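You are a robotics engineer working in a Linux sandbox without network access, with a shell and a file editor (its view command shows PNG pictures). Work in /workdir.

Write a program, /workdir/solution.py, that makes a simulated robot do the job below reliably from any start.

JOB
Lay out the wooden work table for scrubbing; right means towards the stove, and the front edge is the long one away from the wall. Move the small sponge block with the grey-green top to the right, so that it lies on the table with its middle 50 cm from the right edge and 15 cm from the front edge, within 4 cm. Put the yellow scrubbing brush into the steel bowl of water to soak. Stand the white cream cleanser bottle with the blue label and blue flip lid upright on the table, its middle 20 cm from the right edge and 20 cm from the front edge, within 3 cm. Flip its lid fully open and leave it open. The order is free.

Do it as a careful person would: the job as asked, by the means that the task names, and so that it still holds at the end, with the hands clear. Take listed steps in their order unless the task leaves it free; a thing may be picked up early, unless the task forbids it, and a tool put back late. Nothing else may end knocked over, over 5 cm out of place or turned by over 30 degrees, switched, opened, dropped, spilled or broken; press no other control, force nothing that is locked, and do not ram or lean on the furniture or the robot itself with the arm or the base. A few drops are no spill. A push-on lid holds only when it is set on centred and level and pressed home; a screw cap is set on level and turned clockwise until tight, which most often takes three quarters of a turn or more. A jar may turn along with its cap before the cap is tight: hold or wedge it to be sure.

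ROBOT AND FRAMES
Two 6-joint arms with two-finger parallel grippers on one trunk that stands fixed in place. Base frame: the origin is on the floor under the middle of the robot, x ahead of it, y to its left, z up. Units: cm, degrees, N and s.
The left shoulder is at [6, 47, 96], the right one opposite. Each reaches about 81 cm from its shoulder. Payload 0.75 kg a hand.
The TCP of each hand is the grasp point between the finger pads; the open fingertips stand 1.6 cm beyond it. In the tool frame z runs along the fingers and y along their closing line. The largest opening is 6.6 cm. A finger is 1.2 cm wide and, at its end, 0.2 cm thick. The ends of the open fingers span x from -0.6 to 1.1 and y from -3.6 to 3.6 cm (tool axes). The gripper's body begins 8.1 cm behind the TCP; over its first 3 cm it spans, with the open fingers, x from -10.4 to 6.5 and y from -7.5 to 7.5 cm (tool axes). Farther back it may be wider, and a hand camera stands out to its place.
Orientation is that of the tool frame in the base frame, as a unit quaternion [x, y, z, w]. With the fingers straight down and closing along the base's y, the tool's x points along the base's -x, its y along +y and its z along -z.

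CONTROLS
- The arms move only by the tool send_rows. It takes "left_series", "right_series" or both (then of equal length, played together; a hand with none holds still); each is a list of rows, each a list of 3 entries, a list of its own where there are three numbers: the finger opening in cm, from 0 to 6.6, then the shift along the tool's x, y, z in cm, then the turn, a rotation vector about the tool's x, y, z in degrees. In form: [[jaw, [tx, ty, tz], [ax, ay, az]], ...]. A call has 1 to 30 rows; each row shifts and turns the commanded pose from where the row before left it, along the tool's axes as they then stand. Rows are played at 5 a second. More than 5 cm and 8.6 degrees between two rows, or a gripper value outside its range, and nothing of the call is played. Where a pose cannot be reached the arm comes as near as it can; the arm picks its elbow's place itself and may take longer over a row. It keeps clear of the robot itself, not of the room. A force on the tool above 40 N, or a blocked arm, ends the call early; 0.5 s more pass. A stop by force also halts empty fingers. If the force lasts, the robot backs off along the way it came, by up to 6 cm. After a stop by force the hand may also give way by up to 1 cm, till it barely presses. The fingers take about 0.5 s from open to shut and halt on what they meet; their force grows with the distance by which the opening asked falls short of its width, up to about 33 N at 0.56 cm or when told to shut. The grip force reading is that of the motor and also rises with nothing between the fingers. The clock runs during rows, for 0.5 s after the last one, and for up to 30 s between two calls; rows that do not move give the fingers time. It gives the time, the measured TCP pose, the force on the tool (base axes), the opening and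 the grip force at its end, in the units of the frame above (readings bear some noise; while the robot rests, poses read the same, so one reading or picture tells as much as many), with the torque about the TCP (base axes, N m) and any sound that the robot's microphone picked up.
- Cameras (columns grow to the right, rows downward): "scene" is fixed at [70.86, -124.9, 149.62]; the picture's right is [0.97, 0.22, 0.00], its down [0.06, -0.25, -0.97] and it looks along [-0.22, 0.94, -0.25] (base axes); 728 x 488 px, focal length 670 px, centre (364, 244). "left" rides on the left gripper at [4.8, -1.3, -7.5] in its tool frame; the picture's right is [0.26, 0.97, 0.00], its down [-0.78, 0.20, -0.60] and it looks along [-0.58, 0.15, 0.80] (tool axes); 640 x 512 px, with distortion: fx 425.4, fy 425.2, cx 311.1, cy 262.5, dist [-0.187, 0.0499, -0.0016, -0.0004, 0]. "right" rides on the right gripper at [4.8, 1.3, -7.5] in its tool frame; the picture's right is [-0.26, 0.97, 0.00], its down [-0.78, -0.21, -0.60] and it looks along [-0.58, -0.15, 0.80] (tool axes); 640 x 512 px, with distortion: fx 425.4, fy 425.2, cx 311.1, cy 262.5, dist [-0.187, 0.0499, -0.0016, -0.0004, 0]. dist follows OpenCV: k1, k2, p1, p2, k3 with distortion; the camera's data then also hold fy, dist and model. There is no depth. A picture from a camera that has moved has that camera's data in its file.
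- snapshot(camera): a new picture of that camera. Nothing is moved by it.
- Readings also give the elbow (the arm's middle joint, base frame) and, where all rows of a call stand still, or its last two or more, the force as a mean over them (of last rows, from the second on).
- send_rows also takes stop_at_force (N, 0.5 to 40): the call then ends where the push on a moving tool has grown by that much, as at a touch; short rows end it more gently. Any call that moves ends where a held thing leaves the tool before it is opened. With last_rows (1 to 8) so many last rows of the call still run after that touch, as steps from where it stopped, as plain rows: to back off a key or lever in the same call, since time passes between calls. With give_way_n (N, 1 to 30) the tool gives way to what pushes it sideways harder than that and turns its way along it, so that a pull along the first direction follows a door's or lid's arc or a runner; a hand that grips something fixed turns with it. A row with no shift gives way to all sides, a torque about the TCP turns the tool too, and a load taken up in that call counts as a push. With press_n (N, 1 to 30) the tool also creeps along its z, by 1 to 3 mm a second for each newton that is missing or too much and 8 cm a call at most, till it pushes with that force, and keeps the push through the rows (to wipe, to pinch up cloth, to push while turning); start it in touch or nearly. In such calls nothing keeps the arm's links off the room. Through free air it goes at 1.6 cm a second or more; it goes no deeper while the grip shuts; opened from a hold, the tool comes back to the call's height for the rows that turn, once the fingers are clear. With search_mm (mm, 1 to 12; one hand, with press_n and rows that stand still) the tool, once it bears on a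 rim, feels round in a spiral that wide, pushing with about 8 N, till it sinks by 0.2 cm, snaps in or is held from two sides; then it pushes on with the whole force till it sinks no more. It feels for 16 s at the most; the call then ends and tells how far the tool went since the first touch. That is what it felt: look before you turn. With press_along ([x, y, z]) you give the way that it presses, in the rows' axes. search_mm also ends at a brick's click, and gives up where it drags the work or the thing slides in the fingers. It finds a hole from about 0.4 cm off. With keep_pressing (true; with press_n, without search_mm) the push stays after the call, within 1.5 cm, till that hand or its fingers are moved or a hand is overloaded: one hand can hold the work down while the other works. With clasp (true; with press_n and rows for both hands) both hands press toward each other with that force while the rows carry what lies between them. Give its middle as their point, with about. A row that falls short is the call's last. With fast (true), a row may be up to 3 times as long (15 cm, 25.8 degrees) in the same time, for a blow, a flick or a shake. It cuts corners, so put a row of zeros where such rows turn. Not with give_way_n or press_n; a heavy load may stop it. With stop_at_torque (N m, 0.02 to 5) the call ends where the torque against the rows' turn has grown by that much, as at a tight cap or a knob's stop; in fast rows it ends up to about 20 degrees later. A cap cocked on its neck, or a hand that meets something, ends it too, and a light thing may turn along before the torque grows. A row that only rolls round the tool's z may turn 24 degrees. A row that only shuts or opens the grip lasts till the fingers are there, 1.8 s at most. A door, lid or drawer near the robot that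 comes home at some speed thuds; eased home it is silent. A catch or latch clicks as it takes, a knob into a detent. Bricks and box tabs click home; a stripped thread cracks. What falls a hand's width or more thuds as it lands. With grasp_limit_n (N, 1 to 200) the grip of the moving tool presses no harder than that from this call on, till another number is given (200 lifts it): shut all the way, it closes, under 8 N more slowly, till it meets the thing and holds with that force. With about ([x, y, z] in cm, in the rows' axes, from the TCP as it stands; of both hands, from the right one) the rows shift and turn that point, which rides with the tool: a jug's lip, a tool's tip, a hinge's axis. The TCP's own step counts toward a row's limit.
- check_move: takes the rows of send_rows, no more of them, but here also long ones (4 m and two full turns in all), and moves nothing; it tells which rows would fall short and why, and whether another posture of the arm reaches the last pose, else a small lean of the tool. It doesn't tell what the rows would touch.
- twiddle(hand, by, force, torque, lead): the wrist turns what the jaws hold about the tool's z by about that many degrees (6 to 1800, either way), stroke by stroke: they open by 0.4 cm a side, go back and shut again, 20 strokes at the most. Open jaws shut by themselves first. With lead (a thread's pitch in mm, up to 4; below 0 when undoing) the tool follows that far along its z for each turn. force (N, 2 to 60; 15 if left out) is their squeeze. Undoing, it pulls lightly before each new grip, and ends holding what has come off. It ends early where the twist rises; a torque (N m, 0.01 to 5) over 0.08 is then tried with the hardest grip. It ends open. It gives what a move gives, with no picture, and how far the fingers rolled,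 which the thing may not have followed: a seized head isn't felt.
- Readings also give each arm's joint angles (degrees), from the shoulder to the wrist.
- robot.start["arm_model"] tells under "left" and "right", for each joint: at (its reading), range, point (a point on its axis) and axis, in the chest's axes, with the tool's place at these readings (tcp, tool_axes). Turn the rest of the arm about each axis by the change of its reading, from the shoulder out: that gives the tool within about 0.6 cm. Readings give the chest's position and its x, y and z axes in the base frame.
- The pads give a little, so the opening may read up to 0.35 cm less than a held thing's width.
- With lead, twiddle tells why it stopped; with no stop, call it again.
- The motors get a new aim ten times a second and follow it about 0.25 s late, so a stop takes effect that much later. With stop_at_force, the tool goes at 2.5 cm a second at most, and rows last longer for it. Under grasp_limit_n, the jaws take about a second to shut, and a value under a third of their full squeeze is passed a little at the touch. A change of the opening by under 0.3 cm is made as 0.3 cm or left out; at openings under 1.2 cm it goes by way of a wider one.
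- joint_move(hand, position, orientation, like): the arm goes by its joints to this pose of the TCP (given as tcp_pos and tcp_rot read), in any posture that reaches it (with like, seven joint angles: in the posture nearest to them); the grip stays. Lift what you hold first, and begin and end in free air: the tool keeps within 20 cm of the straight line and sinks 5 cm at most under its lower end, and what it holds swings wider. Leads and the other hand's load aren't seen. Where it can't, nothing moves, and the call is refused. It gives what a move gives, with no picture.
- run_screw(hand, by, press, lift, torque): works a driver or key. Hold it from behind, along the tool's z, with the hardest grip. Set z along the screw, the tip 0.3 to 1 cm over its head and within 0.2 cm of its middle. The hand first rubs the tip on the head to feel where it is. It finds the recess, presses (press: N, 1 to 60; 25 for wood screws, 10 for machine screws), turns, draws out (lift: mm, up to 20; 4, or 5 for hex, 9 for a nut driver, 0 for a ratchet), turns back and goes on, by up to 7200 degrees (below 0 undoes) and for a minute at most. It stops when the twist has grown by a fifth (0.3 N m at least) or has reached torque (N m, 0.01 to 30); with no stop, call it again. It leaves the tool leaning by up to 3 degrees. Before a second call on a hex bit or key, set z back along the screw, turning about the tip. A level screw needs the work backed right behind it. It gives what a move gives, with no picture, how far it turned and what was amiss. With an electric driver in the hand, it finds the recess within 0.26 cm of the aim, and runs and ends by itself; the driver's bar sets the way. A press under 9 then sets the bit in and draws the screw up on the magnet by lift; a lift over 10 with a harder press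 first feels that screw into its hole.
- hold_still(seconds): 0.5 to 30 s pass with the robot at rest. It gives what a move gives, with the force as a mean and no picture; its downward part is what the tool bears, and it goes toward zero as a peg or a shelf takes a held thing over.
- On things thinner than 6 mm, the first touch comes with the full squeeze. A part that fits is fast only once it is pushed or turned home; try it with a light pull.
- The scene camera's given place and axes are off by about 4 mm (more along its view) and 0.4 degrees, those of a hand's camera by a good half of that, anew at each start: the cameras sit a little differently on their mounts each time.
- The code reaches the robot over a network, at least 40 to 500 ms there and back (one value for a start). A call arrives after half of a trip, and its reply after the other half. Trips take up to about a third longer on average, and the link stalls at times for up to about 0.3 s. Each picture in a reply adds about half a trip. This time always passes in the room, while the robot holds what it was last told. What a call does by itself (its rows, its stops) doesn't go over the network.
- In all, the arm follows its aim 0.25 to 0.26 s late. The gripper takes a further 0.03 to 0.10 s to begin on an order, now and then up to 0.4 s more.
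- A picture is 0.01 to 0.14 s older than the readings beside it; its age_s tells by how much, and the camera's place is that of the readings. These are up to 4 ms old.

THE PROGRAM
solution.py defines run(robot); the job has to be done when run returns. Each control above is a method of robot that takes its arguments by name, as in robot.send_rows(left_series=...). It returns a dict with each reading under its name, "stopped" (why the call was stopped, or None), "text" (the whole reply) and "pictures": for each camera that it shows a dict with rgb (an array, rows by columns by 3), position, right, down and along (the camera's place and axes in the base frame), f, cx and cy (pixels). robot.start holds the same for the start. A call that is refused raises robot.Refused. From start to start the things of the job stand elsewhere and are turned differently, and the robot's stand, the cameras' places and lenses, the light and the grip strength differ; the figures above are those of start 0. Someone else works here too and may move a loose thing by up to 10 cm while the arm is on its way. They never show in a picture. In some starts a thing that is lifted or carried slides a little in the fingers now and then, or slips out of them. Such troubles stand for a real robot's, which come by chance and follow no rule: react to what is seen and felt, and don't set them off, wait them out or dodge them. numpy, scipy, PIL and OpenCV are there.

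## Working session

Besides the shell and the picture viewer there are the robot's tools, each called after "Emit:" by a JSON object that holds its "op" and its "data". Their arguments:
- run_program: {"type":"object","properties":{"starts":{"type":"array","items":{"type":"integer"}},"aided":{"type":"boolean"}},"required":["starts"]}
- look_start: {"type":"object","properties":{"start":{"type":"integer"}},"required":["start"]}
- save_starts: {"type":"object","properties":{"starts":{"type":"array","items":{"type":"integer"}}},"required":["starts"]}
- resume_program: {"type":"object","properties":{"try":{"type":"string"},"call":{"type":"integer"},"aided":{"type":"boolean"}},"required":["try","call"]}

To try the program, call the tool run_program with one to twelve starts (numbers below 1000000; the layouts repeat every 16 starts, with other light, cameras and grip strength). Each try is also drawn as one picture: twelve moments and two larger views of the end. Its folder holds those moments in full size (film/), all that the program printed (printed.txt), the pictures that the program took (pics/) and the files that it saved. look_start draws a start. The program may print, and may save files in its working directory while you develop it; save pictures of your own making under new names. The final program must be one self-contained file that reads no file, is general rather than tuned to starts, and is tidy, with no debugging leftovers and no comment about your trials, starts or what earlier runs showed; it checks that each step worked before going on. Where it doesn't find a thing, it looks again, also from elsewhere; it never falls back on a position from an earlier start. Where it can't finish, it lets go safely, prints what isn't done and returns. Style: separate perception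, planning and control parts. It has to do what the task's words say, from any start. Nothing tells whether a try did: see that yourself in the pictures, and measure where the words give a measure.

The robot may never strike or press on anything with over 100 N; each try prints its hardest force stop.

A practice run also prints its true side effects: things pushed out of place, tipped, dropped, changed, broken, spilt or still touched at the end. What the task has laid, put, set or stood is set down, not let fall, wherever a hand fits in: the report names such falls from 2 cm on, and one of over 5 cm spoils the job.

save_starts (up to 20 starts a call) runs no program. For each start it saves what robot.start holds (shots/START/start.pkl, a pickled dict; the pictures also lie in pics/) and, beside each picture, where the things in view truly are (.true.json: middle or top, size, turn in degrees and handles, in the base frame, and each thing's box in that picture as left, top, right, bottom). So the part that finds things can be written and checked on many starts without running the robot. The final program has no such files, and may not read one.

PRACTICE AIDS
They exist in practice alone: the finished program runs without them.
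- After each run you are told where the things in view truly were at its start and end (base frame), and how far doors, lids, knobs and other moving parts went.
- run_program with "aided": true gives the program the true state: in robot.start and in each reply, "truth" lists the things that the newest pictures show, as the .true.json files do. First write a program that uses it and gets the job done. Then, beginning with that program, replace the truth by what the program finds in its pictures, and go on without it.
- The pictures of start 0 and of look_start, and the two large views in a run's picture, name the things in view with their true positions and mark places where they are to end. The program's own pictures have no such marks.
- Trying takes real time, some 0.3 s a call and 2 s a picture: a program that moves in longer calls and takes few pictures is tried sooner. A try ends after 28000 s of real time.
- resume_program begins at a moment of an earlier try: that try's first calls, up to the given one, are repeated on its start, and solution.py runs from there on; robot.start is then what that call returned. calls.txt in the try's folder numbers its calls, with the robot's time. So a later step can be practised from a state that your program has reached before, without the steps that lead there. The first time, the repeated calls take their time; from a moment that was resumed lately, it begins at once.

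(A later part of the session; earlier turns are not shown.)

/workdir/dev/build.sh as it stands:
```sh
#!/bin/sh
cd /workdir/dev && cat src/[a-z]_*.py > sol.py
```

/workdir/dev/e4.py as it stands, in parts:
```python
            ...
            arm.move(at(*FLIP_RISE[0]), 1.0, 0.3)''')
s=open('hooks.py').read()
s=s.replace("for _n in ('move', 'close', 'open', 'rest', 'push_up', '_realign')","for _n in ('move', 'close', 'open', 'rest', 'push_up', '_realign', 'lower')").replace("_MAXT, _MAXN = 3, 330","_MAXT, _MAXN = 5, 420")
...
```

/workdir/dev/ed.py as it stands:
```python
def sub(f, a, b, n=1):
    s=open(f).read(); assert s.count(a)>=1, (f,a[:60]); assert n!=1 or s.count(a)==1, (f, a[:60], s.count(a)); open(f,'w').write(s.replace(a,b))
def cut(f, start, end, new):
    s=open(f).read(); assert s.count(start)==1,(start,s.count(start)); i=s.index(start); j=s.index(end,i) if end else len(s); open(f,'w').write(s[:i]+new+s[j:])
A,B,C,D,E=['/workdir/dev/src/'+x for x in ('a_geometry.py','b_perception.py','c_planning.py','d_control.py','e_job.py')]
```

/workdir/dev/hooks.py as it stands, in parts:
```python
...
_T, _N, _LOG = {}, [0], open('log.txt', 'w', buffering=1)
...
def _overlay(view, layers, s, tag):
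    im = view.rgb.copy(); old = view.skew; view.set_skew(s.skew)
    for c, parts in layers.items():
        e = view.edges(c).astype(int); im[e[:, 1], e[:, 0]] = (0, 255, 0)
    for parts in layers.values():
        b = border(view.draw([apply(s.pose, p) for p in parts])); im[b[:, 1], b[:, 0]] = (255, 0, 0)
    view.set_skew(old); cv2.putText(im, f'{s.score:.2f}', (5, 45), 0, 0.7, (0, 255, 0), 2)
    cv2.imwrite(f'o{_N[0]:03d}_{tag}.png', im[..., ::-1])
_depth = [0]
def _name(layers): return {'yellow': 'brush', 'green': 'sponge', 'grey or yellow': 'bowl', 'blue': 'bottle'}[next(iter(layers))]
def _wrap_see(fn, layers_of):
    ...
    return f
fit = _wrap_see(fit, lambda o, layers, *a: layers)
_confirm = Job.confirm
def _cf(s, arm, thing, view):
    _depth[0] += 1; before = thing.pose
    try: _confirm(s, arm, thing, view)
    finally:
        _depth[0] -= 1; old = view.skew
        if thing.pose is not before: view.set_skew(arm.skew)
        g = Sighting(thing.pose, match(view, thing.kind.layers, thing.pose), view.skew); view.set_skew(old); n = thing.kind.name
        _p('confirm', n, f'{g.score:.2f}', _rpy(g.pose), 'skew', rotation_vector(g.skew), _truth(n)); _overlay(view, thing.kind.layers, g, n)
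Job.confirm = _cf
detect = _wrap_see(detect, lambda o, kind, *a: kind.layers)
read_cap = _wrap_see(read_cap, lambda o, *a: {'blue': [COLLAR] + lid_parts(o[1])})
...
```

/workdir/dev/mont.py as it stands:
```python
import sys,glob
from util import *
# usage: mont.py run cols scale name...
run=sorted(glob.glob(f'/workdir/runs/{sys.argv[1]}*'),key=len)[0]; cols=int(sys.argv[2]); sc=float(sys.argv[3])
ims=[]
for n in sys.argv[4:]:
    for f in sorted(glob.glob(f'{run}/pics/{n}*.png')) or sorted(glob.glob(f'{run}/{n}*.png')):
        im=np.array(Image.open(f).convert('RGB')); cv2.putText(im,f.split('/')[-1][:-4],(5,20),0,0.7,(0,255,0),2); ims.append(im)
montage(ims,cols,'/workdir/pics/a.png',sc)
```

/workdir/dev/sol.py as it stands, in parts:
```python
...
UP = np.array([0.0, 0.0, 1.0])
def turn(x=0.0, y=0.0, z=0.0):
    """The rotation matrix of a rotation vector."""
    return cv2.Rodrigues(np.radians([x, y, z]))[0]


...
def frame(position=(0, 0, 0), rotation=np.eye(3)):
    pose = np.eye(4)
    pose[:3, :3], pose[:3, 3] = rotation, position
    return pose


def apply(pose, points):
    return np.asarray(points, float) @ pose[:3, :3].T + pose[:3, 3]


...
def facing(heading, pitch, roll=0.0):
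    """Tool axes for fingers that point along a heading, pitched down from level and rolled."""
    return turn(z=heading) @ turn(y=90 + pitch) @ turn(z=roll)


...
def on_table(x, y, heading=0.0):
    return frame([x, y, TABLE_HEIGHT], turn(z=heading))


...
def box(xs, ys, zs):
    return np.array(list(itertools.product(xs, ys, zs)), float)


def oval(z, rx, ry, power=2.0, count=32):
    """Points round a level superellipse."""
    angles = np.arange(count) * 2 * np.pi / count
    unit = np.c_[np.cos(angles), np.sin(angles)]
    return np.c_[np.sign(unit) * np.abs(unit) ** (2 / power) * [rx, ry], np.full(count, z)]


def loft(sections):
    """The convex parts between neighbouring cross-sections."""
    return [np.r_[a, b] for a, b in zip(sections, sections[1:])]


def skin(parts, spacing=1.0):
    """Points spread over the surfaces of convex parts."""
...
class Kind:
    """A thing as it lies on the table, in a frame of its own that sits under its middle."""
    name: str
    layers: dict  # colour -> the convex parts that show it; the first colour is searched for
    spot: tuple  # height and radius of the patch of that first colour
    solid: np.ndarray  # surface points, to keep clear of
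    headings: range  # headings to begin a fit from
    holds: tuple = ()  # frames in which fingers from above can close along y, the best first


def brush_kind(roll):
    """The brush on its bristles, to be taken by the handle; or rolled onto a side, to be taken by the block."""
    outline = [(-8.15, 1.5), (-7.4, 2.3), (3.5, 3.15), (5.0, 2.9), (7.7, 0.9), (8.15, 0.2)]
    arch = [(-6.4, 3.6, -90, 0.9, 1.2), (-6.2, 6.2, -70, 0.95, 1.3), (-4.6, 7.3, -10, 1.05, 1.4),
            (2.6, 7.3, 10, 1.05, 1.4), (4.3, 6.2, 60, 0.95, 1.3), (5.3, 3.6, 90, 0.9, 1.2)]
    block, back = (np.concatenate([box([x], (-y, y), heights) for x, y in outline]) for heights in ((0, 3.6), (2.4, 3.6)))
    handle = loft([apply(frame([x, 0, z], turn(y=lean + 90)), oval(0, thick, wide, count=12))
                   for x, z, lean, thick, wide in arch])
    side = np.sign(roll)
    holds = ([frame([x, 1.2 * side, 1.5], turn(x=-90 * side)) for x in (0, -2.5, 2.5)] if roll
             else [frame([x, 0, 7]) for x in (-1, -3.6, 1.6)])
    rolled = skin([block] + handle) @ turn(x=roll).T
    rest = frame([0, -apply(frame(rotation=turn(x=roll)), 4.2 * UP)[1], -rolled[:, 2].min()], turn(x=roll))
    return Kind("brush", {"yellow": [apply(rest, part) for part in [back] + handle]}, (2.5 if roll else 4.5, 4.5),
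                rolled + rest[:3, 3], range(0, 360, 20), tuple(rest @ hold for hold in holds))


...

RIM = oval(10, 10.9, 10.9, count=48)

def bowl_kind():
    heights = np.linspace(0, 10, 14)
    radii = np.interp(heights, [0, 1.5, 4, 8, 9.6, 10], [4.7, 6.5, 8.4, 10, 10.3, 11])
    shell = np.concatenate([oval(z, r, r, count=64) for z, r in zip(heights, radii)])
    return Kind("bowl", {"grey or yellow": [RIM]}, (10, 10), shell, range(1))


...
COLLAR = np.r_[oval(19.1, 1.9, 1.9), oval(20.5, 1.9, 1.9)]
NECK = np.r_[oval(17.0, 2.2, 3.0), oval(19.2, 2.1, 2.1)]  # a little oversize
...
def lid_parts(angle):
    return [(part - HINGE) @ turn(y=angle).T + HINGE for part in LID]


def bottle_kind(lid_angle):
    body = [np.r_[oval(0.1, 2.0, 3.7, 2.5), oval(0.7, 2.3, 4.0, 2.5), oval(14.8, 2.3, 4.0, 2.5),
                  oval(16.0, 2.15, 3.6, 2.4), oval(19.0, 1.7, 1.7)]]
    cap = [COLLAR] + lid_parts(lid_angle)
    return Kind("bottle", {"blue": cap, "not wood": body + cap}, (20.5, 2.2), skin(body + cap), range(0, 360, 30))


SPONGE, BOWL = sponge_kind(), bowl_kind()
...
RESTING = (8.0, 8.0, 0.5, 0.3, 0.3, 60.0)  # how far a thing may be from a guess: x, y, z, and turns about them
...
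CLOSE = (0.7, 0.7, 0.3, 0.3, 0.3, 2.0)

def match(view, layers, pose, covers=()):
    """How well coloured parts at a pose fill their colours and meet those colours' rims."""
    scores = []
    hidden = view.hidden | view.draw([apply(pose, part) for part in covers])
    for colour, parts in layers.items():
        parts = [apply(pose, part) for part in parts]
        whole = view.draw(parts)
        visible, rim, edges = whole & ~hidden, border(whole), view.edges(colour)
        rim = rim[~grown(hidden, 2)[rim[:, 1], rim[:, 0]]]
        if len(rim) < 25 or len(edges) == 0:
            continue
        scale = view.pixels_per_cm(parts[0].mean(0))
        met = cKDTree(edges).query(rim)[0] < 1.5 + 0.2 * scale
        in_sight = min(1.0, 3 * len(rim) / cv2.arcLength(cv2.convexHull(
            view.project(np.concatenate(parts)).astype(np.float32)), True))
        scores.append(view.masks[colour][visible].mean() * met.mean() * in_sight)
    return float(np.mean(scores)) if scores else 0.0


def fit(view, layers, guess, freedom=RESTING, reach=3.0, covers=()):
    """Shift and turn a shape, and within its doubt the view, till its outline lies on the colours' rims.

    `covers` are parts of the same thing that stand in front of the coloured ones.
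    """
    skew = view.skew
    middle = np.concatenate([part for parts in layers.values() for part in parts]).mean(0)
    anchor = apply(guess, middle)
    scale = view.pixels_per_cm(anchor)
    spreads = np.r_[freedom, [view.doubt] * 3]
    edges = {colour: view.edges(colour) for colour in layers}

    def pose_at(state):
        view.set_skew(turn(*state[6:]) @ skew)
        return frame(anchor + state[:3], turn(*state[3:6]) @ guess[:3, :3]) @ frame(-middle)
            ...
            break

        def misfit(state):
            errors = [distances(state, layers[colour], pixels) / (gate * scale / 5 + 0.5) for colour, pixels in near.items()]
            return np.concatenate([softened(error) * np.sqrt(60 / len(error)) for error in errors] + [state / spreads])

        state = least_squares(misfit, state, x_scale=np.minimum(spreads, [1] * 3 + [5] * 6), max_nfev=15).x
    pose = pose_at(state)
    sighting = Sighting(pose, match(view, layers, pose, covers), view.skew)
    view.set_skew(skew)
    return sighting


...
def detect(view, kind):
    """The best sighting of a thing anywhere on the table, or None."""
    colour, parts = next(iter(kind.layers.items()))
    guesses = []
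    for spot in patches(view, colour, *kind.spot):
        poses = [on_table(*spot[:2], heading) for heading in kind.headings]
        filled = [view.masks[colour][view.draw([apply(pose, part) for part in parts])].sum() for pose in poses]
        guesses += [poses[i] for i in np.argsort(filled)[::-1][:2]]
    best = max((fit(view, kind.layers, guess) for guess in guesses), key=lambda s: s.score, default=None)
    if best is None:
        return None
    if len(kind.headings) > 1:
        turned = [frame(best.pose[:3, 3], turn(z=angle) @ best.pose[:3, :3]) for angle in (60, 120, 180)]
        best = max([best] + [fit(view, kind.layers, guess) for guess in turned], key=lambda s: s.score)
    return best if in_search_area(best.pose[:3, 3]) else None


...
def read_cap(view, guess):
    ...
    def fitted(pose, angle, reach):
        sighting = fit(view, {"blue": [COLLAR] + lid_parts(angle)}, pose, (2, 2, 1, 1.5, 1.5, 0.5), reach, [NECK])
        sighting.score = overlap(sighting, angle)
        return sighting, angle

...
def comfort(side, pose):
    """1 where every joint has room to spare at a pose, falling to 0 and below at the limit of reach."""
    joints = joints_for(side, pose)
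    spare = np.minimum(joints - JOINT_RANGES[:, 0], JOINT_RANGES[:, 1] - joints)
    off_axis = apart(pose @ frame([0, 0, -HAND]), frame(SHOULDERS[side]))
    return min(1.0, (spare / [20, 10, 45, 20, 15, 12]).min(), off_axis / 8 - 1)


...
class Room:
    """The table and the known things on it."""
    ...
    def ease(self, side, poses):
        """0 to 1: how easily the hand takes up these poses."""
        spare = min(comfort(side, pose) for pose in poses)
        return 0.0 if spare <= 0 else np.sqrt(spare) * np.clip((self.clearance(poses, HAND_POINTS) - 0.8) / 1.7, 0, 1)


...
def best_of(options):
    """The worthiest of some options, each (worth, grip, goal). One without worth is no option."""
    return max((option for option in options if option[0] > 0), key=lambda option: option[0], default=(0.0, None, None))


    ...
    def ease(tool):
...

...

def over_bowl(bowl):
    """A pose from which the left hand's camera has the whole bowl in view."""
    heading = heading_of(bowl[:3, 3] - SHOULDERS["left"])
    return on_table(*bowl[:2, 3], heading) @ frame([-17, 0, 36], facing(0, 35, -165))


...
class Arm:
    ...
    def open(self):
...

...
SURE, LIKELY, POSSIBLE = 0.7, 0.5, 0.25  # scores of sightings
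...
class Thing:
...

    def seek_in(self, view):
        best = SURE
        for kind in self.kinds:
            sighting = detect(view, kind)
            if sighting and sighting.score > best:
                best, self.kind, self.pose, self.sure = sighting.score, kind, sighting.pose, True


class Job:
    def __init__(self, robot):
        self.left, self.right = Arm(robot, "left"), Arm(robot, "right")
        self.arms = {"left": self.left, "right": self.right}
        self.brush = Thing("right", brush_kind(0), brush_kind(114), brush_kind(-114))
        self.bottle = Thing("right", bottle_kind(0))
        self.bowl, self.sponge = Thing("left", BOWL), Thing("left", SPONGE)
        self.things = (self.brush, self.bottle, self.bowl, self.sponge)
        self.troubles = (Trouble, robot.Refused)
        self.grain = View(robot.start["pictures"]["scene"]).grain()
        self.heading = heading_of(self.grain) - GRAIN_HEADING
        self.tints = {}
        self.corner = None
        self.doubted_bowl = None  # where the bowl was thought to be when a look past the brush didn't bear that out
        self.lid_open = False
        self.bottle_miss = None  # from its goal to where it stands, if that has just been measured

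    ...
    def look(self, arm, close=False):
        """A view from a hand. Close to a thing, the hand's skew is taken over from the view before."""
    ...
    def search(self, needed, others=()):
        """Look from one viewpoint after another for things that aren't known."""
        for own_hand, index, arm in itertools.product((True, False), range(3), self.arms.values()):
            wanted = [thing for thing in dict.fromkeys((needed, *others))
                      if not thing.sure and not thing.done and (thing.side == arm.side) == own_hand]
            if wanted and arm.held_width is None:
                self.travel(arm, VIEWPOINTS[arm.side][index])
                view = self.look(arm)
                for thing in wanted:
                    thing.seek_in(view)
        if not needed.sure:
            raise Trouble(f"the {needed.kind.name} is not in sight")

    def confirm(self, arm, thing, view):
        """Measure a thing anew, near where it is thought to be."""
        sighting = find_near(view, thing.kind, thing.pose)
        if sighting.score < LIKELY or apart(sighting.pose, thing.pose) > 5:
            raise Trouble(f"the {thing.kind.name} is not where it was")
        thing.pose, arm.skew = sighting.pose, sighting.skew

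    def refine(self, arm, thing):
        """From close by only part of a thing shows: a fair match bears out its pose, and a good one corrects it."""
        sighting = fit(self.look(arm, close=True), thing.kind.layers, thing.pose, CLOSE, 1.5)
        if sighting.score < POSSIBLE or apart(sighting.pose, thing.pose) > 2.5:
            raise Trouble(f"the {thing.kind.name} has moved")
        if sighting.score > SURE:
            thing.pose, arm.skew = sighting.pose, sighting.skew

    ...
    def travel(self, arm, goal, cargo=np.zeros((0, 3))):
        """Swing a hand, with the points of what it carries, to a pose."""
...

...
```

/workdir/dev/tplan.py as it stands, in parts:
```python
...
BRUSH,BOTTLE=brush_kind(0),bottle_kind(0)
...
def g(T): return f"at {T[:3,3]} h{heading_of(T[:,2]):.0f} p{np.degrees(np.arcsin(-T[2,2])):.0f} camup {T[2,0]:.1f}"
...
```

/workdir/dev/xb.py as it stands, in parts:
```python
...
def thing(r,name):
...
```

View /workdir/runs/020_start0/film.png

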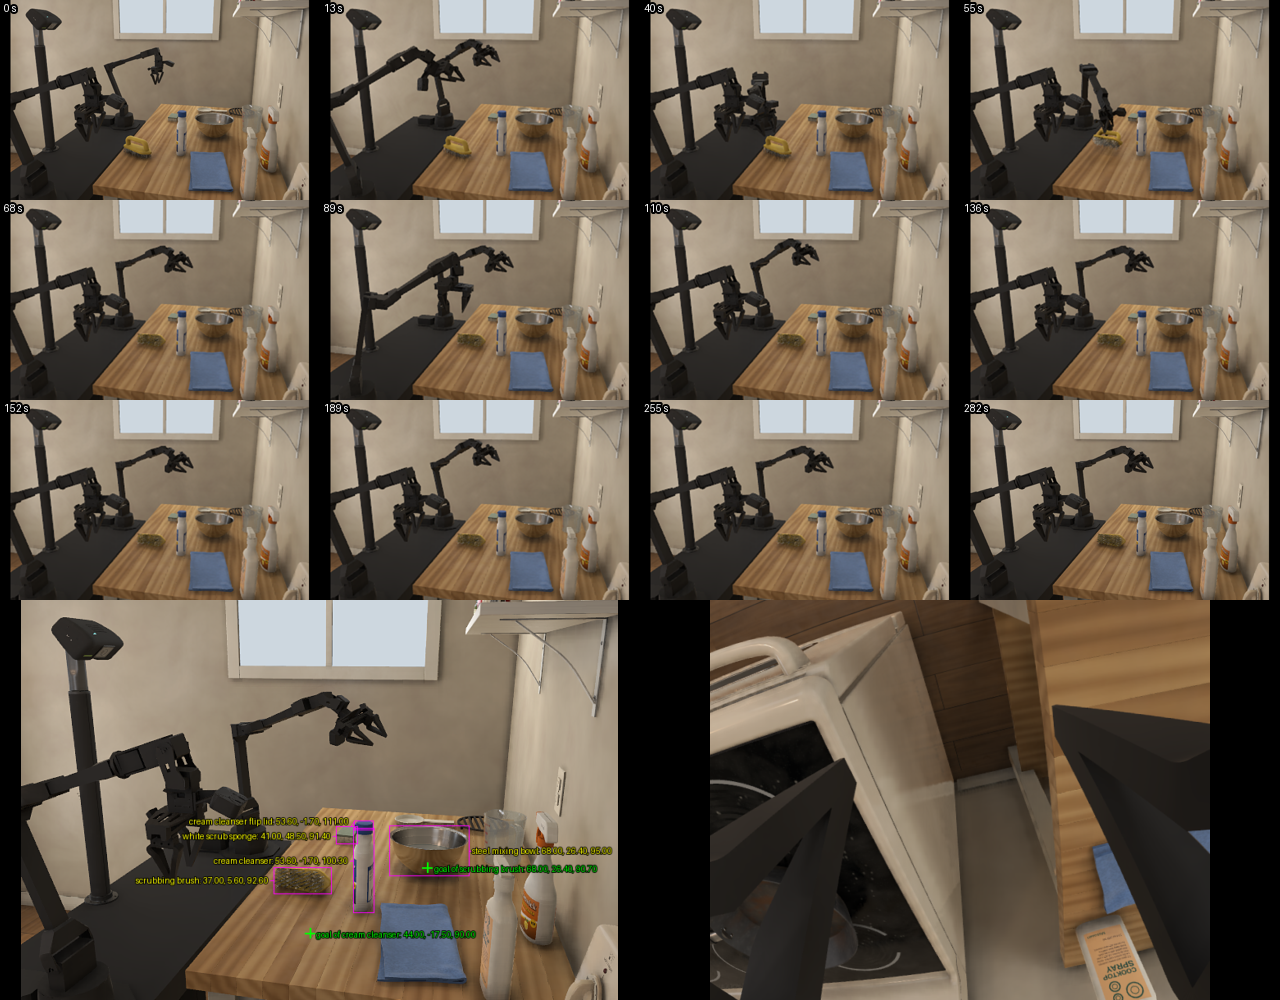

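```bash
cd /workdir/dev; for s in 1 3 4 9 13; do echo "--- $s"; grep -E "HACK|brush (0|1|N)|TROUBLE|best_pick|close|lower" ../runs/020_start$s/log.txt | cut -c1-170 | tail -n +7 | head -34; done; python mont.py 020_start0 2 0.9 o031_br o038_br; cp ../pics/a.png ../pics/b.png; ls ../runs/020_start13
```

```text
--- 1
[14]     right close [ 33.1 -22.   96.8]  q [  5. 101.   6.  75.] w 2.13
[26] detect brush 0.73 [ 30.2 -35.4  89.4] h-167 t0  skew [-6.1 -4.   0.2] true [33.5, -33.1, 92.6] 8.0 tilt 106
[26] detect brush 0.33 [ 32.4 -33.6  89.5] h18 t0  skew [-4.6 -3.5  0.2] true [33.5, -33.1, 92.6] 8.0 tilt 106
[26] detect brush 0.36 [ 31.  -33.9  89.3] h-162 t0  skew [-4.9 -3.4  0.2] true [33.5, -33.1, 92.6] 8.0 tilt 106
[30] best_pick left 0.00  (0.1s)
[30] best_pick right 0.81 at [ 31.2 -35.1  96.4] head 168 pitch 90 x [-1.  -0.2  0. ] -> at [ 31.9 -10.9  97. ] head -66 pitch 90 x [-0.4  0.9 -0. ] (0.1s)
[33] TROUBLE the brush is not where it was
[33] confirm brush 0.03 [ 30.2 -35.4  90. ] h-167 t0 skew [-6.6 -3.5  2.9] true [33.5, -33.1, 92.6] 8.0 tilt 106
[40] detect brush 0.57 [ 31.  -35.8  88.8] h10 t0  skew [-7.5 -3.4  0.5] true [33.5, -33.1, 92.6] 8.0 tilt 106
[40] detect brush 0.38 [ 31.9 -31.6  89.7] h14 t0  skew [-2.8 -2.6  0.4] true [33.5, -33.1, 92.6] 8.0 tilt 106
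[40] detect brush 0.25 [ 33.3 -30.8  90. ] h-176 t0  skew [-2.4 -4.2  0.3] true [33.5, -33.1, 92.6] 8.0 tilt 106
[42] detect brush 0.48 [ 30.9 -33.9  88.3] h-175 t0  skew [-3.6 -3.6  0.8] true [33.5, -33.1, 92.6] 8.0 tilt 106
[42] detect brush None
[42] detect brush None
[44] detect brush 0.37 [ 31.5 -32.   90.6] h6 t0  skew [-3.4  2.7  1.1] true [33.5, -33.1, 92.6] 8.0 tilt 106
[44] detect brush 0.55 [ 32.8 -32.   91.3] h4 t0  skew [-4.5  1.9  1. ] true [33.5, -33.1, 92.6] 8.0 tilt 106
[44] detect brush 0.41 [ 30.9 -33.8  90.1] h6 t0  skew [-6.5  2.2  1. ] true [33.5, -33.1, 92.6] 8.0 tilt 106
[46] detect brush None
[46] detect brush None
[46] detect brush None
[48] detect brush None
[48] detect brush None
[48] detect brush None
[50] detect brush 0.13 [ 31.8 -37.9  89.6] h-170 t0  skew [-7.8  4.3  4.1] true [33.5, -33.1, 92.6] 8.0 tilt 106
[50] detect brush 0.11 [ 31.1 -36.7  89.7] h-33 t0  skew [-5.5  4.3  4.2] true [33.5, -33.1, 92.6] 8.0 tilt 106
[50] detect brush 0.11 [ 34.4 -35.4  89.9] h-135 t0  skew [-5.4  3.2  4.1] true [33.5, -33.1, 92.6] 8.0 tilt 106
[50] TROUBLE the brush is not in sight
[56] detect brush 0.56 [ 30.9 -35.4  89.2] h-168 t0  skew [-6.5 -3.6  0.5] true [33.5, -33.1, 92.6] 8.0 tilt 106
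[56] detect brush 0.26 [ 34.8 -31.7  89.6] h3 t0  skew [-3.5 -4.3  0.3] true [33.5, -33.1, 92.6] 8.0 tilt 106
[56] detect brush 0.41 [ 30.3 -33.6  89.5] h-174 t0  skew [-5.4 -2.9  0.5] true [33.5, -33.1, 92.6] 8.0 tilt 106
[58] detect brush 0.44 [ 30.5 -33.7  89.4] h-176 t0  skew [-3.7 -3.2  0.8] true [33.5, -33.1, 92.6] 8.0 tilt 106
[58] detect brush 0.28 [ 31.8 -33.6  90.5] h5 t0  skew [-2.5 -2.6  0.8] true [33.5, -33.1, 92.6] 8.0 tilt 106
[58] detect brush None
[60] detect brush 0.43 [ 33.6 -33.1  92.4] h-169 t0  skew [-4.1  2.4  1.2] true [33.5, -33.1, 92.6] 8.0 tilt 106
--- 3
[16]     right close [ 51.  -16.4  96.7]  q [24. 79. 23. 57.] w 2.2
[29] detect brush 0.43 [ 34.9 -18.9  90. ] h-79 t0  skew [-0.   0.2 -0. ] true [36.6, -19.9, 92.6] -80.0 tilt 106
[29] detect brush 0.41 [ 31.3 -18.9  89.3] h99 t0  skew [-0.   4.4 -0. ] true [36.6, -19.9, 92.6] -80.0 tilt 106
[29] detect brush 0.44 [ 37.1 -17.9  90.1] h103 t0  skew [ 1.1 -1.9 -0. ] true [36.6, -19.9, 92.6] -80.0 tilt 106
[31] detect brush 0.43 [ 34.8 -20.3  90.1] h104 t0  skew [ 0.7  0.4 -0. ] true [36.6, -19.9, 92.6] -80.0 tilt 106
[31] detect brush 0.33 [ 34.5 -20.8  89.7] h100 t0  skew [-0.2  0.7 -0.1] true [36.6, -19.9, 92.6] -80.0 tilt 106
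[31] detect brush 0.31 [ 34.2 -18.1  89.9] h-77 t0  skew [ 0.4  0.6 -0. ] true [36.6, -19.9, 92.6] -80.0 tilt 106
[33] detect brush 0.44 [ 35.7 -18.   90.7] h-82 t0  skew [ 1.7 -1.4  0.2] true [36.6, -19.9, 92.6] -80.0 tilt 106
[33] detect brush 0.83 [ 38.3 -19.7  90.5] h-79 t0  skew [ 0.6 -3.7  0.3] true [36.6, -19.9, 92.6] -80.0 tilt 106
[33] detect brush 0.37 [ 35.4 -18.8  89.6] h-79 t0  skew [ 2.6 -0.6  0.2] true [36.6, -19.9, 92.6] -80.0 tilt 106
[37] best_pick left 0.02 at [ 39.7 -16.8  95.3] head -68 pitch 41 x [ 0.   0.7 -0.7] -> at [67.7 22.8 99.9] head -13 pitch 41 x [-0.5  0.4 -0.7] (0.0s)
[37] best_pick left 0.02 at [ 39.7 -16.8  95.3] head -68 pitch 41 x [ 0.   0.7 -0.7] -> at [67.7 22.8 99.9] head -13 pitch 41 x [-0.5  0.4 -0.7] (0.0s)
[40] confirm brush 0.84 [ 35.1 -21.9  89.2] h-84 t0 skew [-5.1  2.7 -0.8] true [36.6, -19.9, 92.6] -80.0 tilt 106
[43] fit brush 0.57 [ 35.8 -20.9  89.8] h-86 t0  skew [-4.1  2.1 -0.4] true [36.4, -20.1, 92.6] -80.0 tilt 106
[48]     left close [ 36.9 -19.1  92.9]  q [61. 26. -3. 49.] w 3.62
[67]     left lower [ 36.7 -18.9  93.2]  q [62. 22. -4. 53.] w 3.62
[69] TROUBLE the bowl is not where it was
[76] detect brush 0.40 [ 32.3 -20.1  89.7] h102 t0  skew [1.  0.6 0.1] true [33.9, -19.9, 92.6] -80.0 tilt 106
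[76] detect brush 0.39 [ 29.6 -16.7  89.3] h102 t0  skew [0.2 2.1 0. ] true [33.9, -19.9, 92.6] -80.0 tilt 106
[76] detect brush 0.33 [ 31.  -21.7  89.7] h-84 t0  skew [0.8 1.3 0.1] true [33.9, -19.9, 92.6] -80.0 tilt 106
[78] detect brush 0.43 [ 31.8 -19.9  89.6] h104 t0  skew [1.2 1.1 0.1] true [33.9, -19.9, 92.6] -80.0 tilt 106
[78] detect brush 0.68 [ 34.9 -19.2  89.6] h-79 t0  skew [ 1.5 -2.8  0.1] true [33.9, -19.9, 92.6] -80.0 tilt 106
[78] detect brush 0.60 [ 34.9 -17.1  89.6] h101 t0  skew [ 1.7 -3.1  0.2] true [33.9, -19.9, 92.6] -80.0 tilt 106
[80] detect brush 0.48 [ 32.6 -18.4  90.4] h-81 t0  skew [ 0.7 -0.7  0. ] true [33.9, -19.9, 92.6] -80.0 tilt 106
[80] detect brush 0.39 [ 31.8 -12.6  89.2] h97 t0  skew [ 3.  -0.6  0. ] true [33.9, -19.9, 92.6] -80.0 tilt 106
[80] detect brush 0.52 [ 34.8 -12.2  89.8] h100 t0  skew [ 3.9 -3.4  0.1] true [33.9, -19.9, 92.6] -80.0 tilt 106
[82] detect brush None
[82] detect brush None
[82] detect brush None
[84] detect brush None
[84] detect brush None
[84] detect brush None
[86] detect brush 0.42 [ 32.6 -16.5  89.8] h-84 t0  skew [0.9 1.1 0.7] true [33.9, -19.9, 92.6] -80.0 tilt 106
[86] detect brush 0.46 [ 34.4 -15.1  89.8] h-84 t0  skew [1.7 0.3 0.6] true [33.9, -19.9, 92.6] -80.0 tilt 106
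--- 4
[17]     right close [ 39.6 -13.9  97.1]  q [15. 89.  1. 63.] w 2.24
[30] detect brush 0.51 [ 44.7 -22.9  89.7] h-152 t0  skew [-2.  -1.3  2. ] true [45.2, -22.3, 92.6] 27.0 tilt 106
[30] detect brush 0.54 [ 43.1 -19.6  90.6] h26 t0  skew [1.6 0.7 2. ] true [45.2, -22.3, 92.6] 27.0 tilt 106
[30] detect brush 0.37 [ 43.7 -22.8  89.9] h-147 t0  skew [-2.  -1.1  2. ] true [45.2, -22.3, 92.6] 27.0 tilt 106
[32] detect brush 0.73 [ 45.2 -22.7  89.5] h23 t0  skew [-1.  -1.5  2.2] true [45.2, -22.3, 92.6] 27.0 tilt 106
[32] detect brush 0.27 [ 43.9 -24.1  89.2] h173 t0  skew [-1.4 -1.1  2.2] true [45.2, -22.3, 92.6] 27.0 tilt 106
[32] detect brush 0.39 [ 40.9 -21.8  90.1] h-151 t0  skew [0.7 0.2 2.2] true [45.2, -22.3, 92.6] 27.0 tilt 106
[36] best_pick left 0.00  (0.0s)
[36] best_pick right 0.43 at [ 44.3 -23.1  96.5] head -66 pitch 90 x [-0.9 -0.4 -0. ] -> at [37.3 -9.3 97. ] head -43 pitch 90 x [-0.7  0.7 -0. ] (0.1s)
[39] TROUBLE the brush is not where it was
[39] confirm brush 0.08 [ 45.2 -22.7  90. ] h23 t0 skew [-1.3 -0.8  2.6] true [45.2, -22.3, 92.6] 27.0 tilt 106
[46] detect brush 0.50 [ 45.8 -22.5  89.6] h26 t0  skew [-1.9 -1.5  2. ] true [45.2, -22.3, 92.6] 27.0 tilt 106
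[46] detect brush 0.56 [ 43.2 -19.3  90.5] h27 t0  skew [2.  0.6 2. ] true [45.2, -22.3, 92.6] 27.0 tilt 106
[46] detect brush 0.36 [ 43.2 -23.   89.7] h-154 t0  skew [-1.3 -0.7  2. ] true [45.2, -22.3, 92.6] 27.0 tilt 106
[48] detect brush 0.64 [ 45.1 -23.   89.7] h22 t0  skew [-1.1 -1.4  2.1] true [45.2, -22.3, 92.6] 27.0 tilt 106
[48] detect brush 0.26 [ 41.6 -22.1  89.8] h19 t0  skew [ 0.2 -1.   2.1] true [45.2, -22.3, 92.6] 27.0 tilt 106
[48] detect brush 0.22 [ 40.5 -23.9  89.2] h-159 t0  skew [-0.9 -2.   2.1] true [45.2, -22.3, 92.6] 27.0 tilt 106
[50] detect brush 0.48 [ 43.9 -22.7  90.5] h-153 t0  skew [-1.7  2.1  2.1] true [45.2, -22.3, 92.6] 27.0 tilt 106
[50] detect brush 0.84 [ 42.8 -21.5  91.5] h27 t0  skew [-1.3  3.2  2.1] true [45.2, -22.3, 92.6] 27.0 tilt 106
[50] detect brush 0.49 [ 45.8 -22.7  89.9] h32 t0  skew [-3.2 -1.2  2.1] true [45.2, -22.3, 92.6] 27.0 tilt 106
[50] best_pick left 0.00  (0.0s)
[50] best_pick right 0.15 at [ 41.9 -19.8  96.4] head 117 pitch 66 x [-0.9 -0.5  0. ] -> at [39.7 -1.9 94.8] head 33 pitch 66 x [-0.5  0.8 -0. ] (0.0s)
[53] TROUBLE the brush is not where it was
[53] confirm brush 0.09 [ 42.8 -21.5  90. ] h27 t0 skew [-0.7 -0.2  2.6] true [45.2, -22.3, 92.6] 27.0 tilt 106
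[60] detect brush 0.50 [ 44.7 -22.8  89.8] h-152 t0  skew [-1.9 -1.3  2. ] true [45.2, -22.3, 92.6] 27.0 tilt 106
[60] detect brush 0.47 [ 44.7 -25.5  88.5] h-151 t0  skew [-3.5 -2.4  2. ] true [45.2, -22.3, 92.6] 27.0 tilt 106
[60] detect brush 0.37 [ 43.5 -22.9  89.7] h-154 t0  skew [-1.4 -1.   2. ] true [45.2, -22.3, 92.6] 27.0 tilt 106
[62] detect brush 0.71 [ 45.3 -23.   89.5] h22 t0  skew [-1.1 -1.7  1.9] true [45.2, -22.3, 92.6] 27.0 tilt 106
[62] detect brush 0.33 [ 46.2 -20.6  89.7] h12 t0  skew [ 1.2 -1.3  2. ] true [45.2, -22.3, 92.6] 27.0 tilt 106
[62] detect brush 0.40 [ 47.3 -21.2  89.8] h-157 t0  skew [-0.  -0.8  2. ] true [45.2, -22.3, 92.6] 27.0 tilt 106
[62] best_pick left 0.00  (0.0s)
[62] best_pick right 0.42 at [ 44.4 -23.4  96.5] head -64 pitch 90 x [-0.9 -0.4 -0. ] -> at [37.3 -9.3 97. ] head -43 pitch 90 x [-0.7  0.7 -0. ] (0.1s)
[65] TROUBLE the brush is not where it was
[65] confirm brush 0.10 [ 45.3 -23.   90. ] h22 t0 skew [-1.3 -0.8  2.6] true [45.2, -22.3, 92.6] 27.0 tilt 106
--- 9
[14]     right close [ 33.8 -25.1  96.4]  q [ -9. 125. -30.  49.] w 2.13
[33] detect brush None
[33] detect brush 0.09 [ 84.2 -11.5  90.1] h-174 t0  skew [ 1.6  3.  -1.8] true [25.4, -8.6, 92.5] 35.0 tilt 110
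[33] detect brush None
[35] detect brush 0.43 [21.6 -8.9 89.3] h-153 t0  skew [ 2.1  2.  -2.1] true [25.4, -8.6, 92.5] 35.0 tilt 110
[35] detect brush 0.43 [21.5 -8.5 89.7] h-149 t0  skew [ 1.9  2.1 -2.1] true [25.4, -8.6, 92.5] 35.0 tilt 110
[35] detect brush 0.46 [22.3 -8.2 90.1] h33 t0  skew [ 2.1  1.8 -2.1] true [25.4, -8.6, 92.5] 35.0 tilt 110
[37] detect brush 0.43 [24.6 -4.5 90. ] h43 t0  skew [ 2.6 -1.5 -2.5] true [25.4, -8.6, 92.5] 35.0 tilt 110
[37] detect brush 0.20 [20.5 -4.7 89.9] h41 t0  skew [ 2.5 -1.1 -2.5] true [25.4, -8.6, 92.5] 35.0 tilt 110
[37] detect brush 0.19 [21.1 -5.9 89.9] h-86 t0  skew [ 3.4 -0.9 -2.6] true [25.4, -8.6, 92.5] 35.0 tilt 110
[39] detect brush None
[39] detect brush None
[39] detect brush None
[41] detect brush None
[41] detect brush None
[41] detect brush None
[43] detect brush 0.48 [25.8 -6.  89.8] h29 t0  skew [ 1.   1.6 -0.8] true [25.4, -8.6, 92.5] 35.0 tilt 110
[43] detect brush 0.58 [25.5 -9.3 90.3] h-150 t0  skew [-0.2 -0.2 -0.8] true [25.4, -8.6, 92.5] 35.0 tilt 110
[43] detect brush 0.63 [26.4 -9.4 90.5] h31 t0  skew [-1.  -0.5 -0.8] true [25.4, -8.6, 92.5] 35.0 tilt 110
[43] TROUBLE the brush is not in sight
[49] detect brush None
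[49] detect brush None
[49] detect brush None
[51] detect brush 0.43 [21.6 -8.6 90. ] h-150 t0  skew [ 2.4  2.1 -2.1] true [25.4, -8.6, 92.5] 35.0 tilt 110
[51] detect brush 0.45 [21.9 -9.6 90.1] h-147 t0  skew [ 0.6  1.1 -2.1] true [25.4, -8.6, 92.5] 35.0 tilt 110
[51] detect brush 0.48 [22.3 -8.2 89.8] h33 t0  skew [ 2.1  1.9 -2.1] true [25.4, -8.6, 92.5] 35.0 tilt 110
[53] detect brush 0.17 [22.7 -6.6 89.8] h94 t0  skew [ 3.3 -1.5 -2.7] true [25.4, -8.6, 92.5] 35.0 tilt 110
[53] detect brush 0.28 [21.4 -3.6 89.9] h42 t0  skew [ 2.7 -1.4 -2.6] true [25.4, -8.6, 92.5] 35.0 tilt 110
[53] detect brush 0.14 [22.9 -6.7 90.2] h-98 t0  skew [ 2.9 -1.5 -2.7] true [25.4, -8.6, 92.5] 35.0 tilt 110
[55] detect brush None
[55] detect brush None
[55] detect brush None
[57] detect brush None
[57] detect brush None
--- 13
[16]     right close [ 37.7 -15.7  97.7]  q [19. 80.  2. 82.] w 2.32
[29] detect brush 0.51 [ 47.  -28.5  88.6] h54 t0  skew [ 0.3 -0.8 -0.4] true [47.3, -27.0, 92.6] 52.0 tilt 106
[29] detect brush 0.46 [ 46.1 -27.   89.8] h46 t0  skew [ 1.3  0.1 -0.4] true [47.3, -27.0, 92.6] 52.0 tilt 106
[29] detect brush 0.31 [ 46.4 -28.3  90.1] h-129 t0  skew [ 0.2  0.8 -0.4] true [47.3, -27.0, 92.6] 52.0 tilt 106
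[32] detect brush 0.38 [ 46.8 -28.6  90. ] h46 t0  skew [ 0.7  0.8 -0.5] true [47.3, -27.0, 92.6] 52.0 tilt 106
[32] detect brush 0.45 [ 47.6 -27.8  90. ] h52 t0  skew [ 1.1  0.5 -0.4] true [47.3, -27.0, 92.6] 52.0 tilt 106
[32] detect brush 0.41 [ 47.2 -31.7  90.1] h-167 t0  skew [ 0.8  1.1 -0.5] true [47.3, -27.0, 92.6] 52.0 tilt 106
[34] detect brush 0.53 [ 48.4 -26.5  89.9] h-125 t0  skew [ 1.  -0.6 -1.1] true [47.3, -27.0, 92.6] 52.0 tilt 106
[34] detect brush 0.58 [ 45.4 -26.4  90.7] h51 t0  skew [ 0.9  2.8 -1.2] true [47.3, -27.0, 92.6] 52.0 tilt 106
[34] detect brush 0.56 [ 45.  -26.3  90.6] h-129 t0  skew [ 1.7  2.8 -1.2] true [47.3, -27.0, 92.6] 52.0 tilt 106
[36] detect brush 0.25 [ 50.3 -30.7  89.6] h-87 t0  skew [-2.6  1.6 -0.2] true [47.3, -27.0, 92.6] 52.0 tilt 106
[36] detect brush 0.23 [ 49.  -29.   89.9] h89 t0  skew [-3.   2.  -0.2] true [47.3, -27.0, 92.6] 52.0 tilt 106
[36] detect brush 0.26 [ 49.1 -29.5  90.1] h-92 t0  skew [-2.4  1.2 -0.2] true [47.3, -27.0, 92.6] 52.0 tilt 106
[38] detect brush None
[38] detect brush None
[38] detect brush None
[40] detect brush 0.31 [ 51.4 -30.7  90.1] h-131 t0  skew [ 0.   0.2 -0.7] true [47.3, -27.0, 92.6] 52.0 tilt 106
[40] detect brush 0.28 [ 54.3 -29.3  90.1] h38 t0  skew [ 0.4  0.4 -0.7] true [47.3, -27.0, 92.6] 52.0 tilt 106
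[40] detect brush 0.19 [ 52.9 -30.7  90. ] h-101 t0  skew [-0.3  0.7 -0.7] true [47.3, -27.0, 92.6] 52.0 tilt 106
[40] TROUBLE the brush is not in sight
[47] detect brush 0.47 [ 46.6 -28.2  89.4] h-132 t0  skew [-0.  -0.  -0.3] true [47.3, -27.0, 92.6] 52.0 tilt 106
[47] detect brush 0.49 [ 44.5 -25.9  89.8] h52 t0  skew [ 2.1  2.4 -0.3] true [47.3, -27.0, 92.6] 52.0 tilt 106
[47] detect brush 0.30 [ 46.8 -28.4  90.1] h-129 t0  skew [ 0.2  0.6 -0.3] true [47.3, -27.0, 92.6] 52.0 tilt 106
[50] detect brush 0.33 [ 47.1 -29.3  90. ] h41 t0  skew [ 0.2  0.4 -0.7] true [47.3, -27.0, 92.6] 52.0 tilt 106
[50] detect brush 0.34 [ 47.5 -29.9  90. ] h40 t0  skew [ 0.3  0.5 -0.7] true [47.3, -27.0, 92.6] 52.0 tilt 106
[50] detect brush 0.25 [ 47.  -32.2  90.1] h-3 t0  skew [ 0.   0.7 -0.7] true [47.3, -27.0, 92.6] 52.0 tilt 106
[52] detect brush 0.46 [ 48.3 -26.5  89.9] h51 t0  skew [ 1.8 -1.1 -1.1] true [47.3, -27.0, 92.6] 52.0 tilt 106
[52] detect brush 0.60 [ 46.1 -26.3  90.2] h50 t0  skew [ 0.9  1.9 -1.1] true [47.3, -27.0, 92.6] 52.0 tilt 106
[52] detect brush 0.60 [ 45.2 -26.   90.3] h-130 t0  skew [ 2.1  2.6 -1.1] true [47.3, -27.0, 92.6] 52.0 tilt 106
[54] detect brush 0.22 [ 50.8 -30.6  89.4] h-85 t0  skew [-2.4  1.3 -0.2] true [47.3, -27.0, 92.6] 52.0 tilt 106
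[54] detect brush 0.15 [ 51.8 -32.8  89.8] h-85 t0  skew [-4.3  0.5 -0.3] true [47.3, -27.0, 92.6] 52.0 tilt 106
[54] detect brush 0.23 [ 52.2 -30.4  90. ] h100 t0  skew [-2.6 -0.5 -0.3] true [47.3, -27.0, 92.6] 52.0 tilt 106
[56] detect brush None
[56] detect brush None
calls.txt
film
film.png
log.txt
o003_bowl.png
o003_sponge.png
o006_bottle.png
o006_brush.png
o009_brush.png
o012_brush.png
o025_bowl.png
o025_sponge.png
o027_bowl.png
o029_bottle.png
o029_brush.png
o032_brush.png
o034_brush.png
o036_brush.png
o040_brush.png
o042_bowl.png
o042_sponge.png
o045_bowl.png
o047_bottle.png
o047_brush.png
o050_brush.png
o052_brush.png
o054_brush.png
o058_brush.png
o060_bowl.png
o060_sponge.png
o062_bowl.png
o064_bottle.png
o064_brush.png
o067_brush.png
o070_brush.png
o072_brush.png
o076_brush.png
o078_bowl.png
o078_sponge.png
o080_bowl.png
o083_bottle.png
o083_brush.png
o086_brush.png
o088_brush.png
o090_brush.png
o094_brush.png
o096_bowl.png
o096_sponge.png
o098_bowl.png
o100_bottle.png
o100_brush.png
o103_brush.png
o105_brush.png
o107_brush.png
o111_brush.png
o113_bowl.png
o113_sponge.png
o115_bowl.png
pics
printed.txt
solution.py
```

View /workdir/pics/b.png

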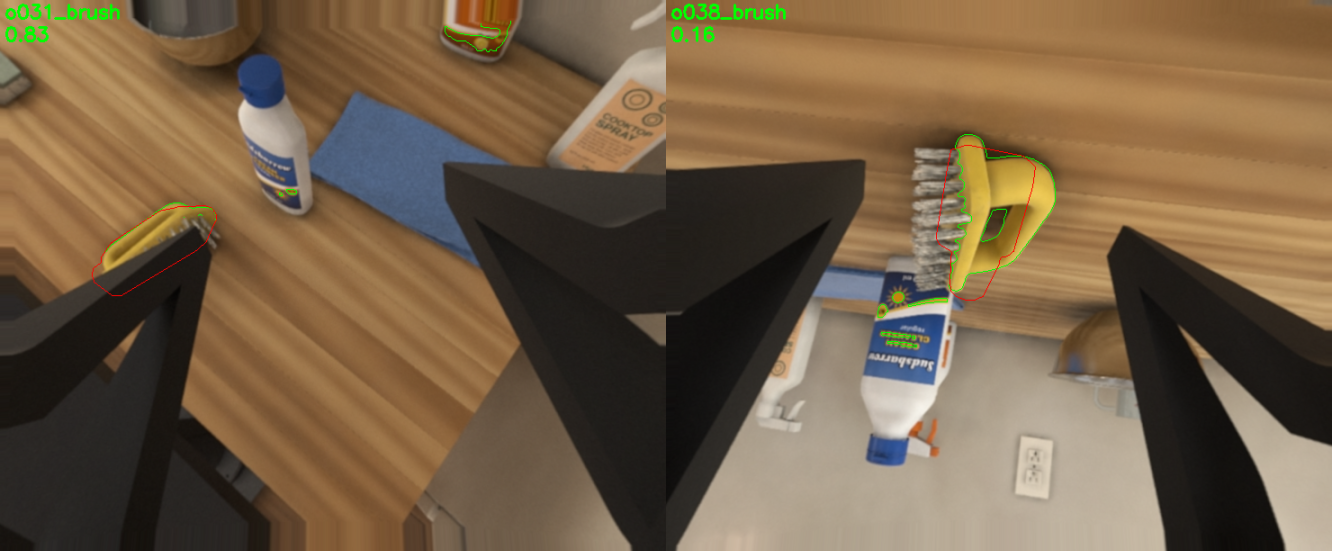

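```bash
cd /workdir/dev; cat > e7.py <<'EOF'
from ed import *
cut(A,'''    spot: tuple  # height''','def brush_kind','''    covers: tuple = ()  # parts of other colours that may stand in front of those
    spot: tuple = ()  # height and radius of the patch of that first colour
    headings: range = range(1)  # headings to begin a fit from
    solid: np.ndarray = None  # surface points, to keep clear of
    holds: tuple = ()  # frames in which fingers from above can close along y, the best first


''')
cut(A,'''    block, back = (np.concatenate''','RIM = oval','''    back = np.concatenate([box([x], (-y, y), (2.4, 3.6)) for x, y in outline])
    bristles = np.concatenate([box([0.95 * x], (-0.9 * y, 0.9 * y), (0, 2.4)) for x, y in outline])
    handle = loft([apply(frame([x, 0, z], turn(y=lean + 90)), oval(0, thick, wide, count=12))
                   for x, z, lean, thick, wide in arch])
    solid = skin([np.r_[back, back * [1, 1, 0]]] + handle)
    if not roll:
        return Kind("brush", {"yellow": [back] + handle}, spot=(4.5, 4.5), headings=range(0, 360, 20), solid=solid,
                    holds=tuple(frame([x, 0, 7]) for x in (-1, -3.6, 1.6)))
    side, rest = np.sign(roll), frame([0, 0, 2.6], turn(x=roll)) @ frame([0, 0, -4.2])
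    return Kind("brush", {"yellow": [apply(rest, part) for part in [back] + handle]}, covers=(apply(rest, bristles),),
                spot=(2.5, 4.0), headings=range(0, 360, 20), solid=apply(rest, solid),
                holds=tuple(rest @ frame([x, 1.3 * side, 1.5], turn(x=-90 * side)) for x in (0, -2.5, 2.5)))


def sponge_kind():
    top, whole = (box((-4.55, 4.55), (-2.9, 2.9), (bottom, 2.7)) for bottom in (2.25, 0))
    return Kind("sponge", {"green": [top]}, spot=(2.6, 3.2), headings=range(0, 180, 15), solid=skin([whole]),
                holds=(frame([0, 0, 2.2]),))


''')
sub(A,'(10, 10), shell, range(1))','spot=(10, 10), solid=shell)')
sub(A,'(20.5, 2.2), skin(body + cap), range(0, 360, 30))','spot=(20.5, 2.2), headings=range(0, 360, 30),\n                solid=skin(body + cap))')
sub(B,'''def match(view, layers, pose, covers=()):
    """How well coloured parts at a pose''','''def match(view, kind, pose):
    """How well a thing's coloured parts at a pose''')
sub(B,'for part in covers])\n    for colour, parts in layers.items():','for part in kind.covers])\n    for colour, parts in kind.layers.items():')
sub(B,'''def fit(view, layers, guess, freedom=RESTING, reach=3.0, covers=()):
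    """Shift and turn a shape, and within its doubt the view, till its outline lies on the colours' rims.

    `covers` are parts of the same thing that stand in front of the coloured ones.
    """
    skew = view.skew
''','''def fit(view, kind, guess, freedom=RESTING, reach=3.0):
    """Shift and turn a thing, and within its doubt the view, till its outline lies on the colours' rims."""
    skew, layers, covers = view.skew, kind.layers, kind.covers
''')
sub(B,'match(view, layers, pose, covers), view.skew','match(view, kind, pose), view.skew')
sub(B,'fit(view, kind.layers,','fit(view, kind,',n=3)
sub(B,'''        sighting = fit(view, {"blue": [COLLAR] + lid_parts(angle)}, pose, (2, 2, 1, 1.5, 1.5, 0.5), reach, [NECK])''',
'''        cap = Kind("cap", {"blue": [COLLAR] + lid_parts(angle)}, covers=(NECK,))
        sighting = fit(view, cap, pose, (2, 2, 1, 1.5, 1.5, 0.5), reach)''')
sub(E,'thing.kind.layers, thing.pose, CLOSE','thing.kind, thing.pose, CLOSE')
sub(E,'brush_kind(114), brush_kind(-114)','brush_kind(106), brush_kind(-106)')
sub(C,'''def over_bowl(''','''def overhead(side, place, room):
    """A pose from which a hand's camera looks steeply down on a place, or None."""
    options = []
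    for heading, (worth, pitch, roll) in itertools.product(
            range(-180, 180, 15), ((1.0, 55, 165), (1.0, 55, -165), (0.8, 40, 165), (0.8, 40, -165), (0.6, 90, 0))):
        pose = frame(place + 3 * UP, facing(heading, pitch, roll)) @ frame([13, 0, -22])
        options.append((worth * room.ease(side, [pose]), pose, None))
    return best_of(options)[1]


def over_bowl(''')
cut(E,'    def seek_in(self, view):','class Job:','''    def seek_in(self, view):
        """Take on the best sighting in a view, if there is one. Tells whether there was."""
        found = [(sighting, kind) for kind in self.kinds if (sighting := detect(view, kind)) and sighting.score > POSSIBLE]
        if found:
            sighting, self.kind = max(found, key=lambda pair: pair[0].score)
            self.pose, self.sure = sighting.pose, sighting.score > SURE
        return bool(found)


''')
sub(E,'''                for thing in wanted:
                    thing.seek_in(view)
''','''                for thing in [thing for thing in wanted if thing.seek_in(view)]:
                    if not thing.sure or len(thing.kinds) > 1:
                        self.look_closer(arm, thing)
''')
sub(E,'''    def confirm(self''','''    def look_closer(self, arm, thing):
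        """From afar a thing may be half hidden, and it can't be told how it lies."""
        pose = overhead(arm.side, thing.place, self.room())
        if pose is not None:
            self.travel(arm, pose)
            thing.sure = False
            thing.seek_in(self.look(arm))

    def confirm(self''')
s=open('hooks.py').read()
s=s.replace("lambda o, layers, *a: layers)","lambda o, kind, *a: kind.layers)").replace("match(view, thing.kind.layers, thing.pose)","match(view, thing.kind, thing.pose)")
s=s.replace("cv2.imwrite(f'o{_N[0]:03d}_{tag}.png'","_K[0] += 1; cv2.imwrite(f'o{_N[0]:03d}_{tag}_{_K[0]}.png'").replace("_depth = [0]\n","_depth, _K = [0], [0]\n")
open('hooks.py','w').write(s)
EOF
python e7.py; ./build.sh; python - <<'EOF'
from tplan import *
room=Room([apply(on_table(52,-2),BOTTLE.solid),apply(on_table(60,24),BOWL.solid)])
for k in (brush_kind(106),): print(k.solid.min(0),k.solid.max(0),k.holds[0][:3,3])
for side in ('right','left'):
  for x,y in ((26,-34),(33,-33),(45,-27),(58,-20),(35,-10),(30,5),(45,5),(40,15),(52,-2),(41,48),(70,20),(60,20)):
    p=overhead(side,np.array([x,y,90.]),room); print(side,x,y,None if p is None else g(p)+' c%.2f'%comfort(side,p))
EOF
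```

```text
[-8.1 -4.  -0.3] [8.1 4.9 6.7] [0.  2.2 4.6]
right 26 -34 at [ 24.6 -30.1 118.2] h-15 p55 camup 0.6 c1.00
right 33 -33 at [ 32.7 -28.9 118.2] h-30 p55 camup 0.6 c1.00
right 45 -27 at [ 41.3 -28.7 118.2] h-30 p55 camup 0.6 c1.00
right 58 -20 at [ 48.6 -21.  116.8] h-15 p40 camup 0.7 c1.00
right 35 -10 at [ 33.6 -13.9 118.2] h15 p55 camup 0.6 c1.00
right 30 5 at [ 24.1  -2.3 116.8] h30 p40 camup 0.7 c1.00
right 45 5 at [ 41.2  -3.6 116.8] h45 p40 camup 0.7 c1.00
right 40 15 at [ 34.5   7.4 116.8] h75 p40 camup 0.7 c0.54
right 52 -2 at [ 46.1  -9.3 116.8] h30 p40 camup 0.7 c1.00
right 41 48 None
right 70 20 None
right 60 20 None
left 26 -34 None
left 33 -33 None
left 45 -27 None
left 58 -20 None
left 35 -10 at [ 29.5  -2.4 116.8] h-75 p40 camup 0.7 c1.00
left 30 5 at [ 26.6   7.3 118.2] h-90 p55 camup 0.6 c1.00
left 45 5 at [ 41.6  13.8 116.8] h-90 p40 camup 0.7 c1.00
left 40 15 at [ 36.6  17.3 118.2] h-90 p55 camup 0.6 c1.00
left 52 -2 at [ 44.7   3.9 116.8] h-60 p40 camup 0.7 c0.86
left 41 48 at [ 42.7  51.7 118.2] h-60 p55 camup 0.6 c1.00
left 70 20 at [ 62.4  25.5 116.8] h-15 p40 camup 0.7 c0.69
left 60 20 at [ 52.7  25.9 116.8] h-60 p40 camup 0.7 c1.00
```

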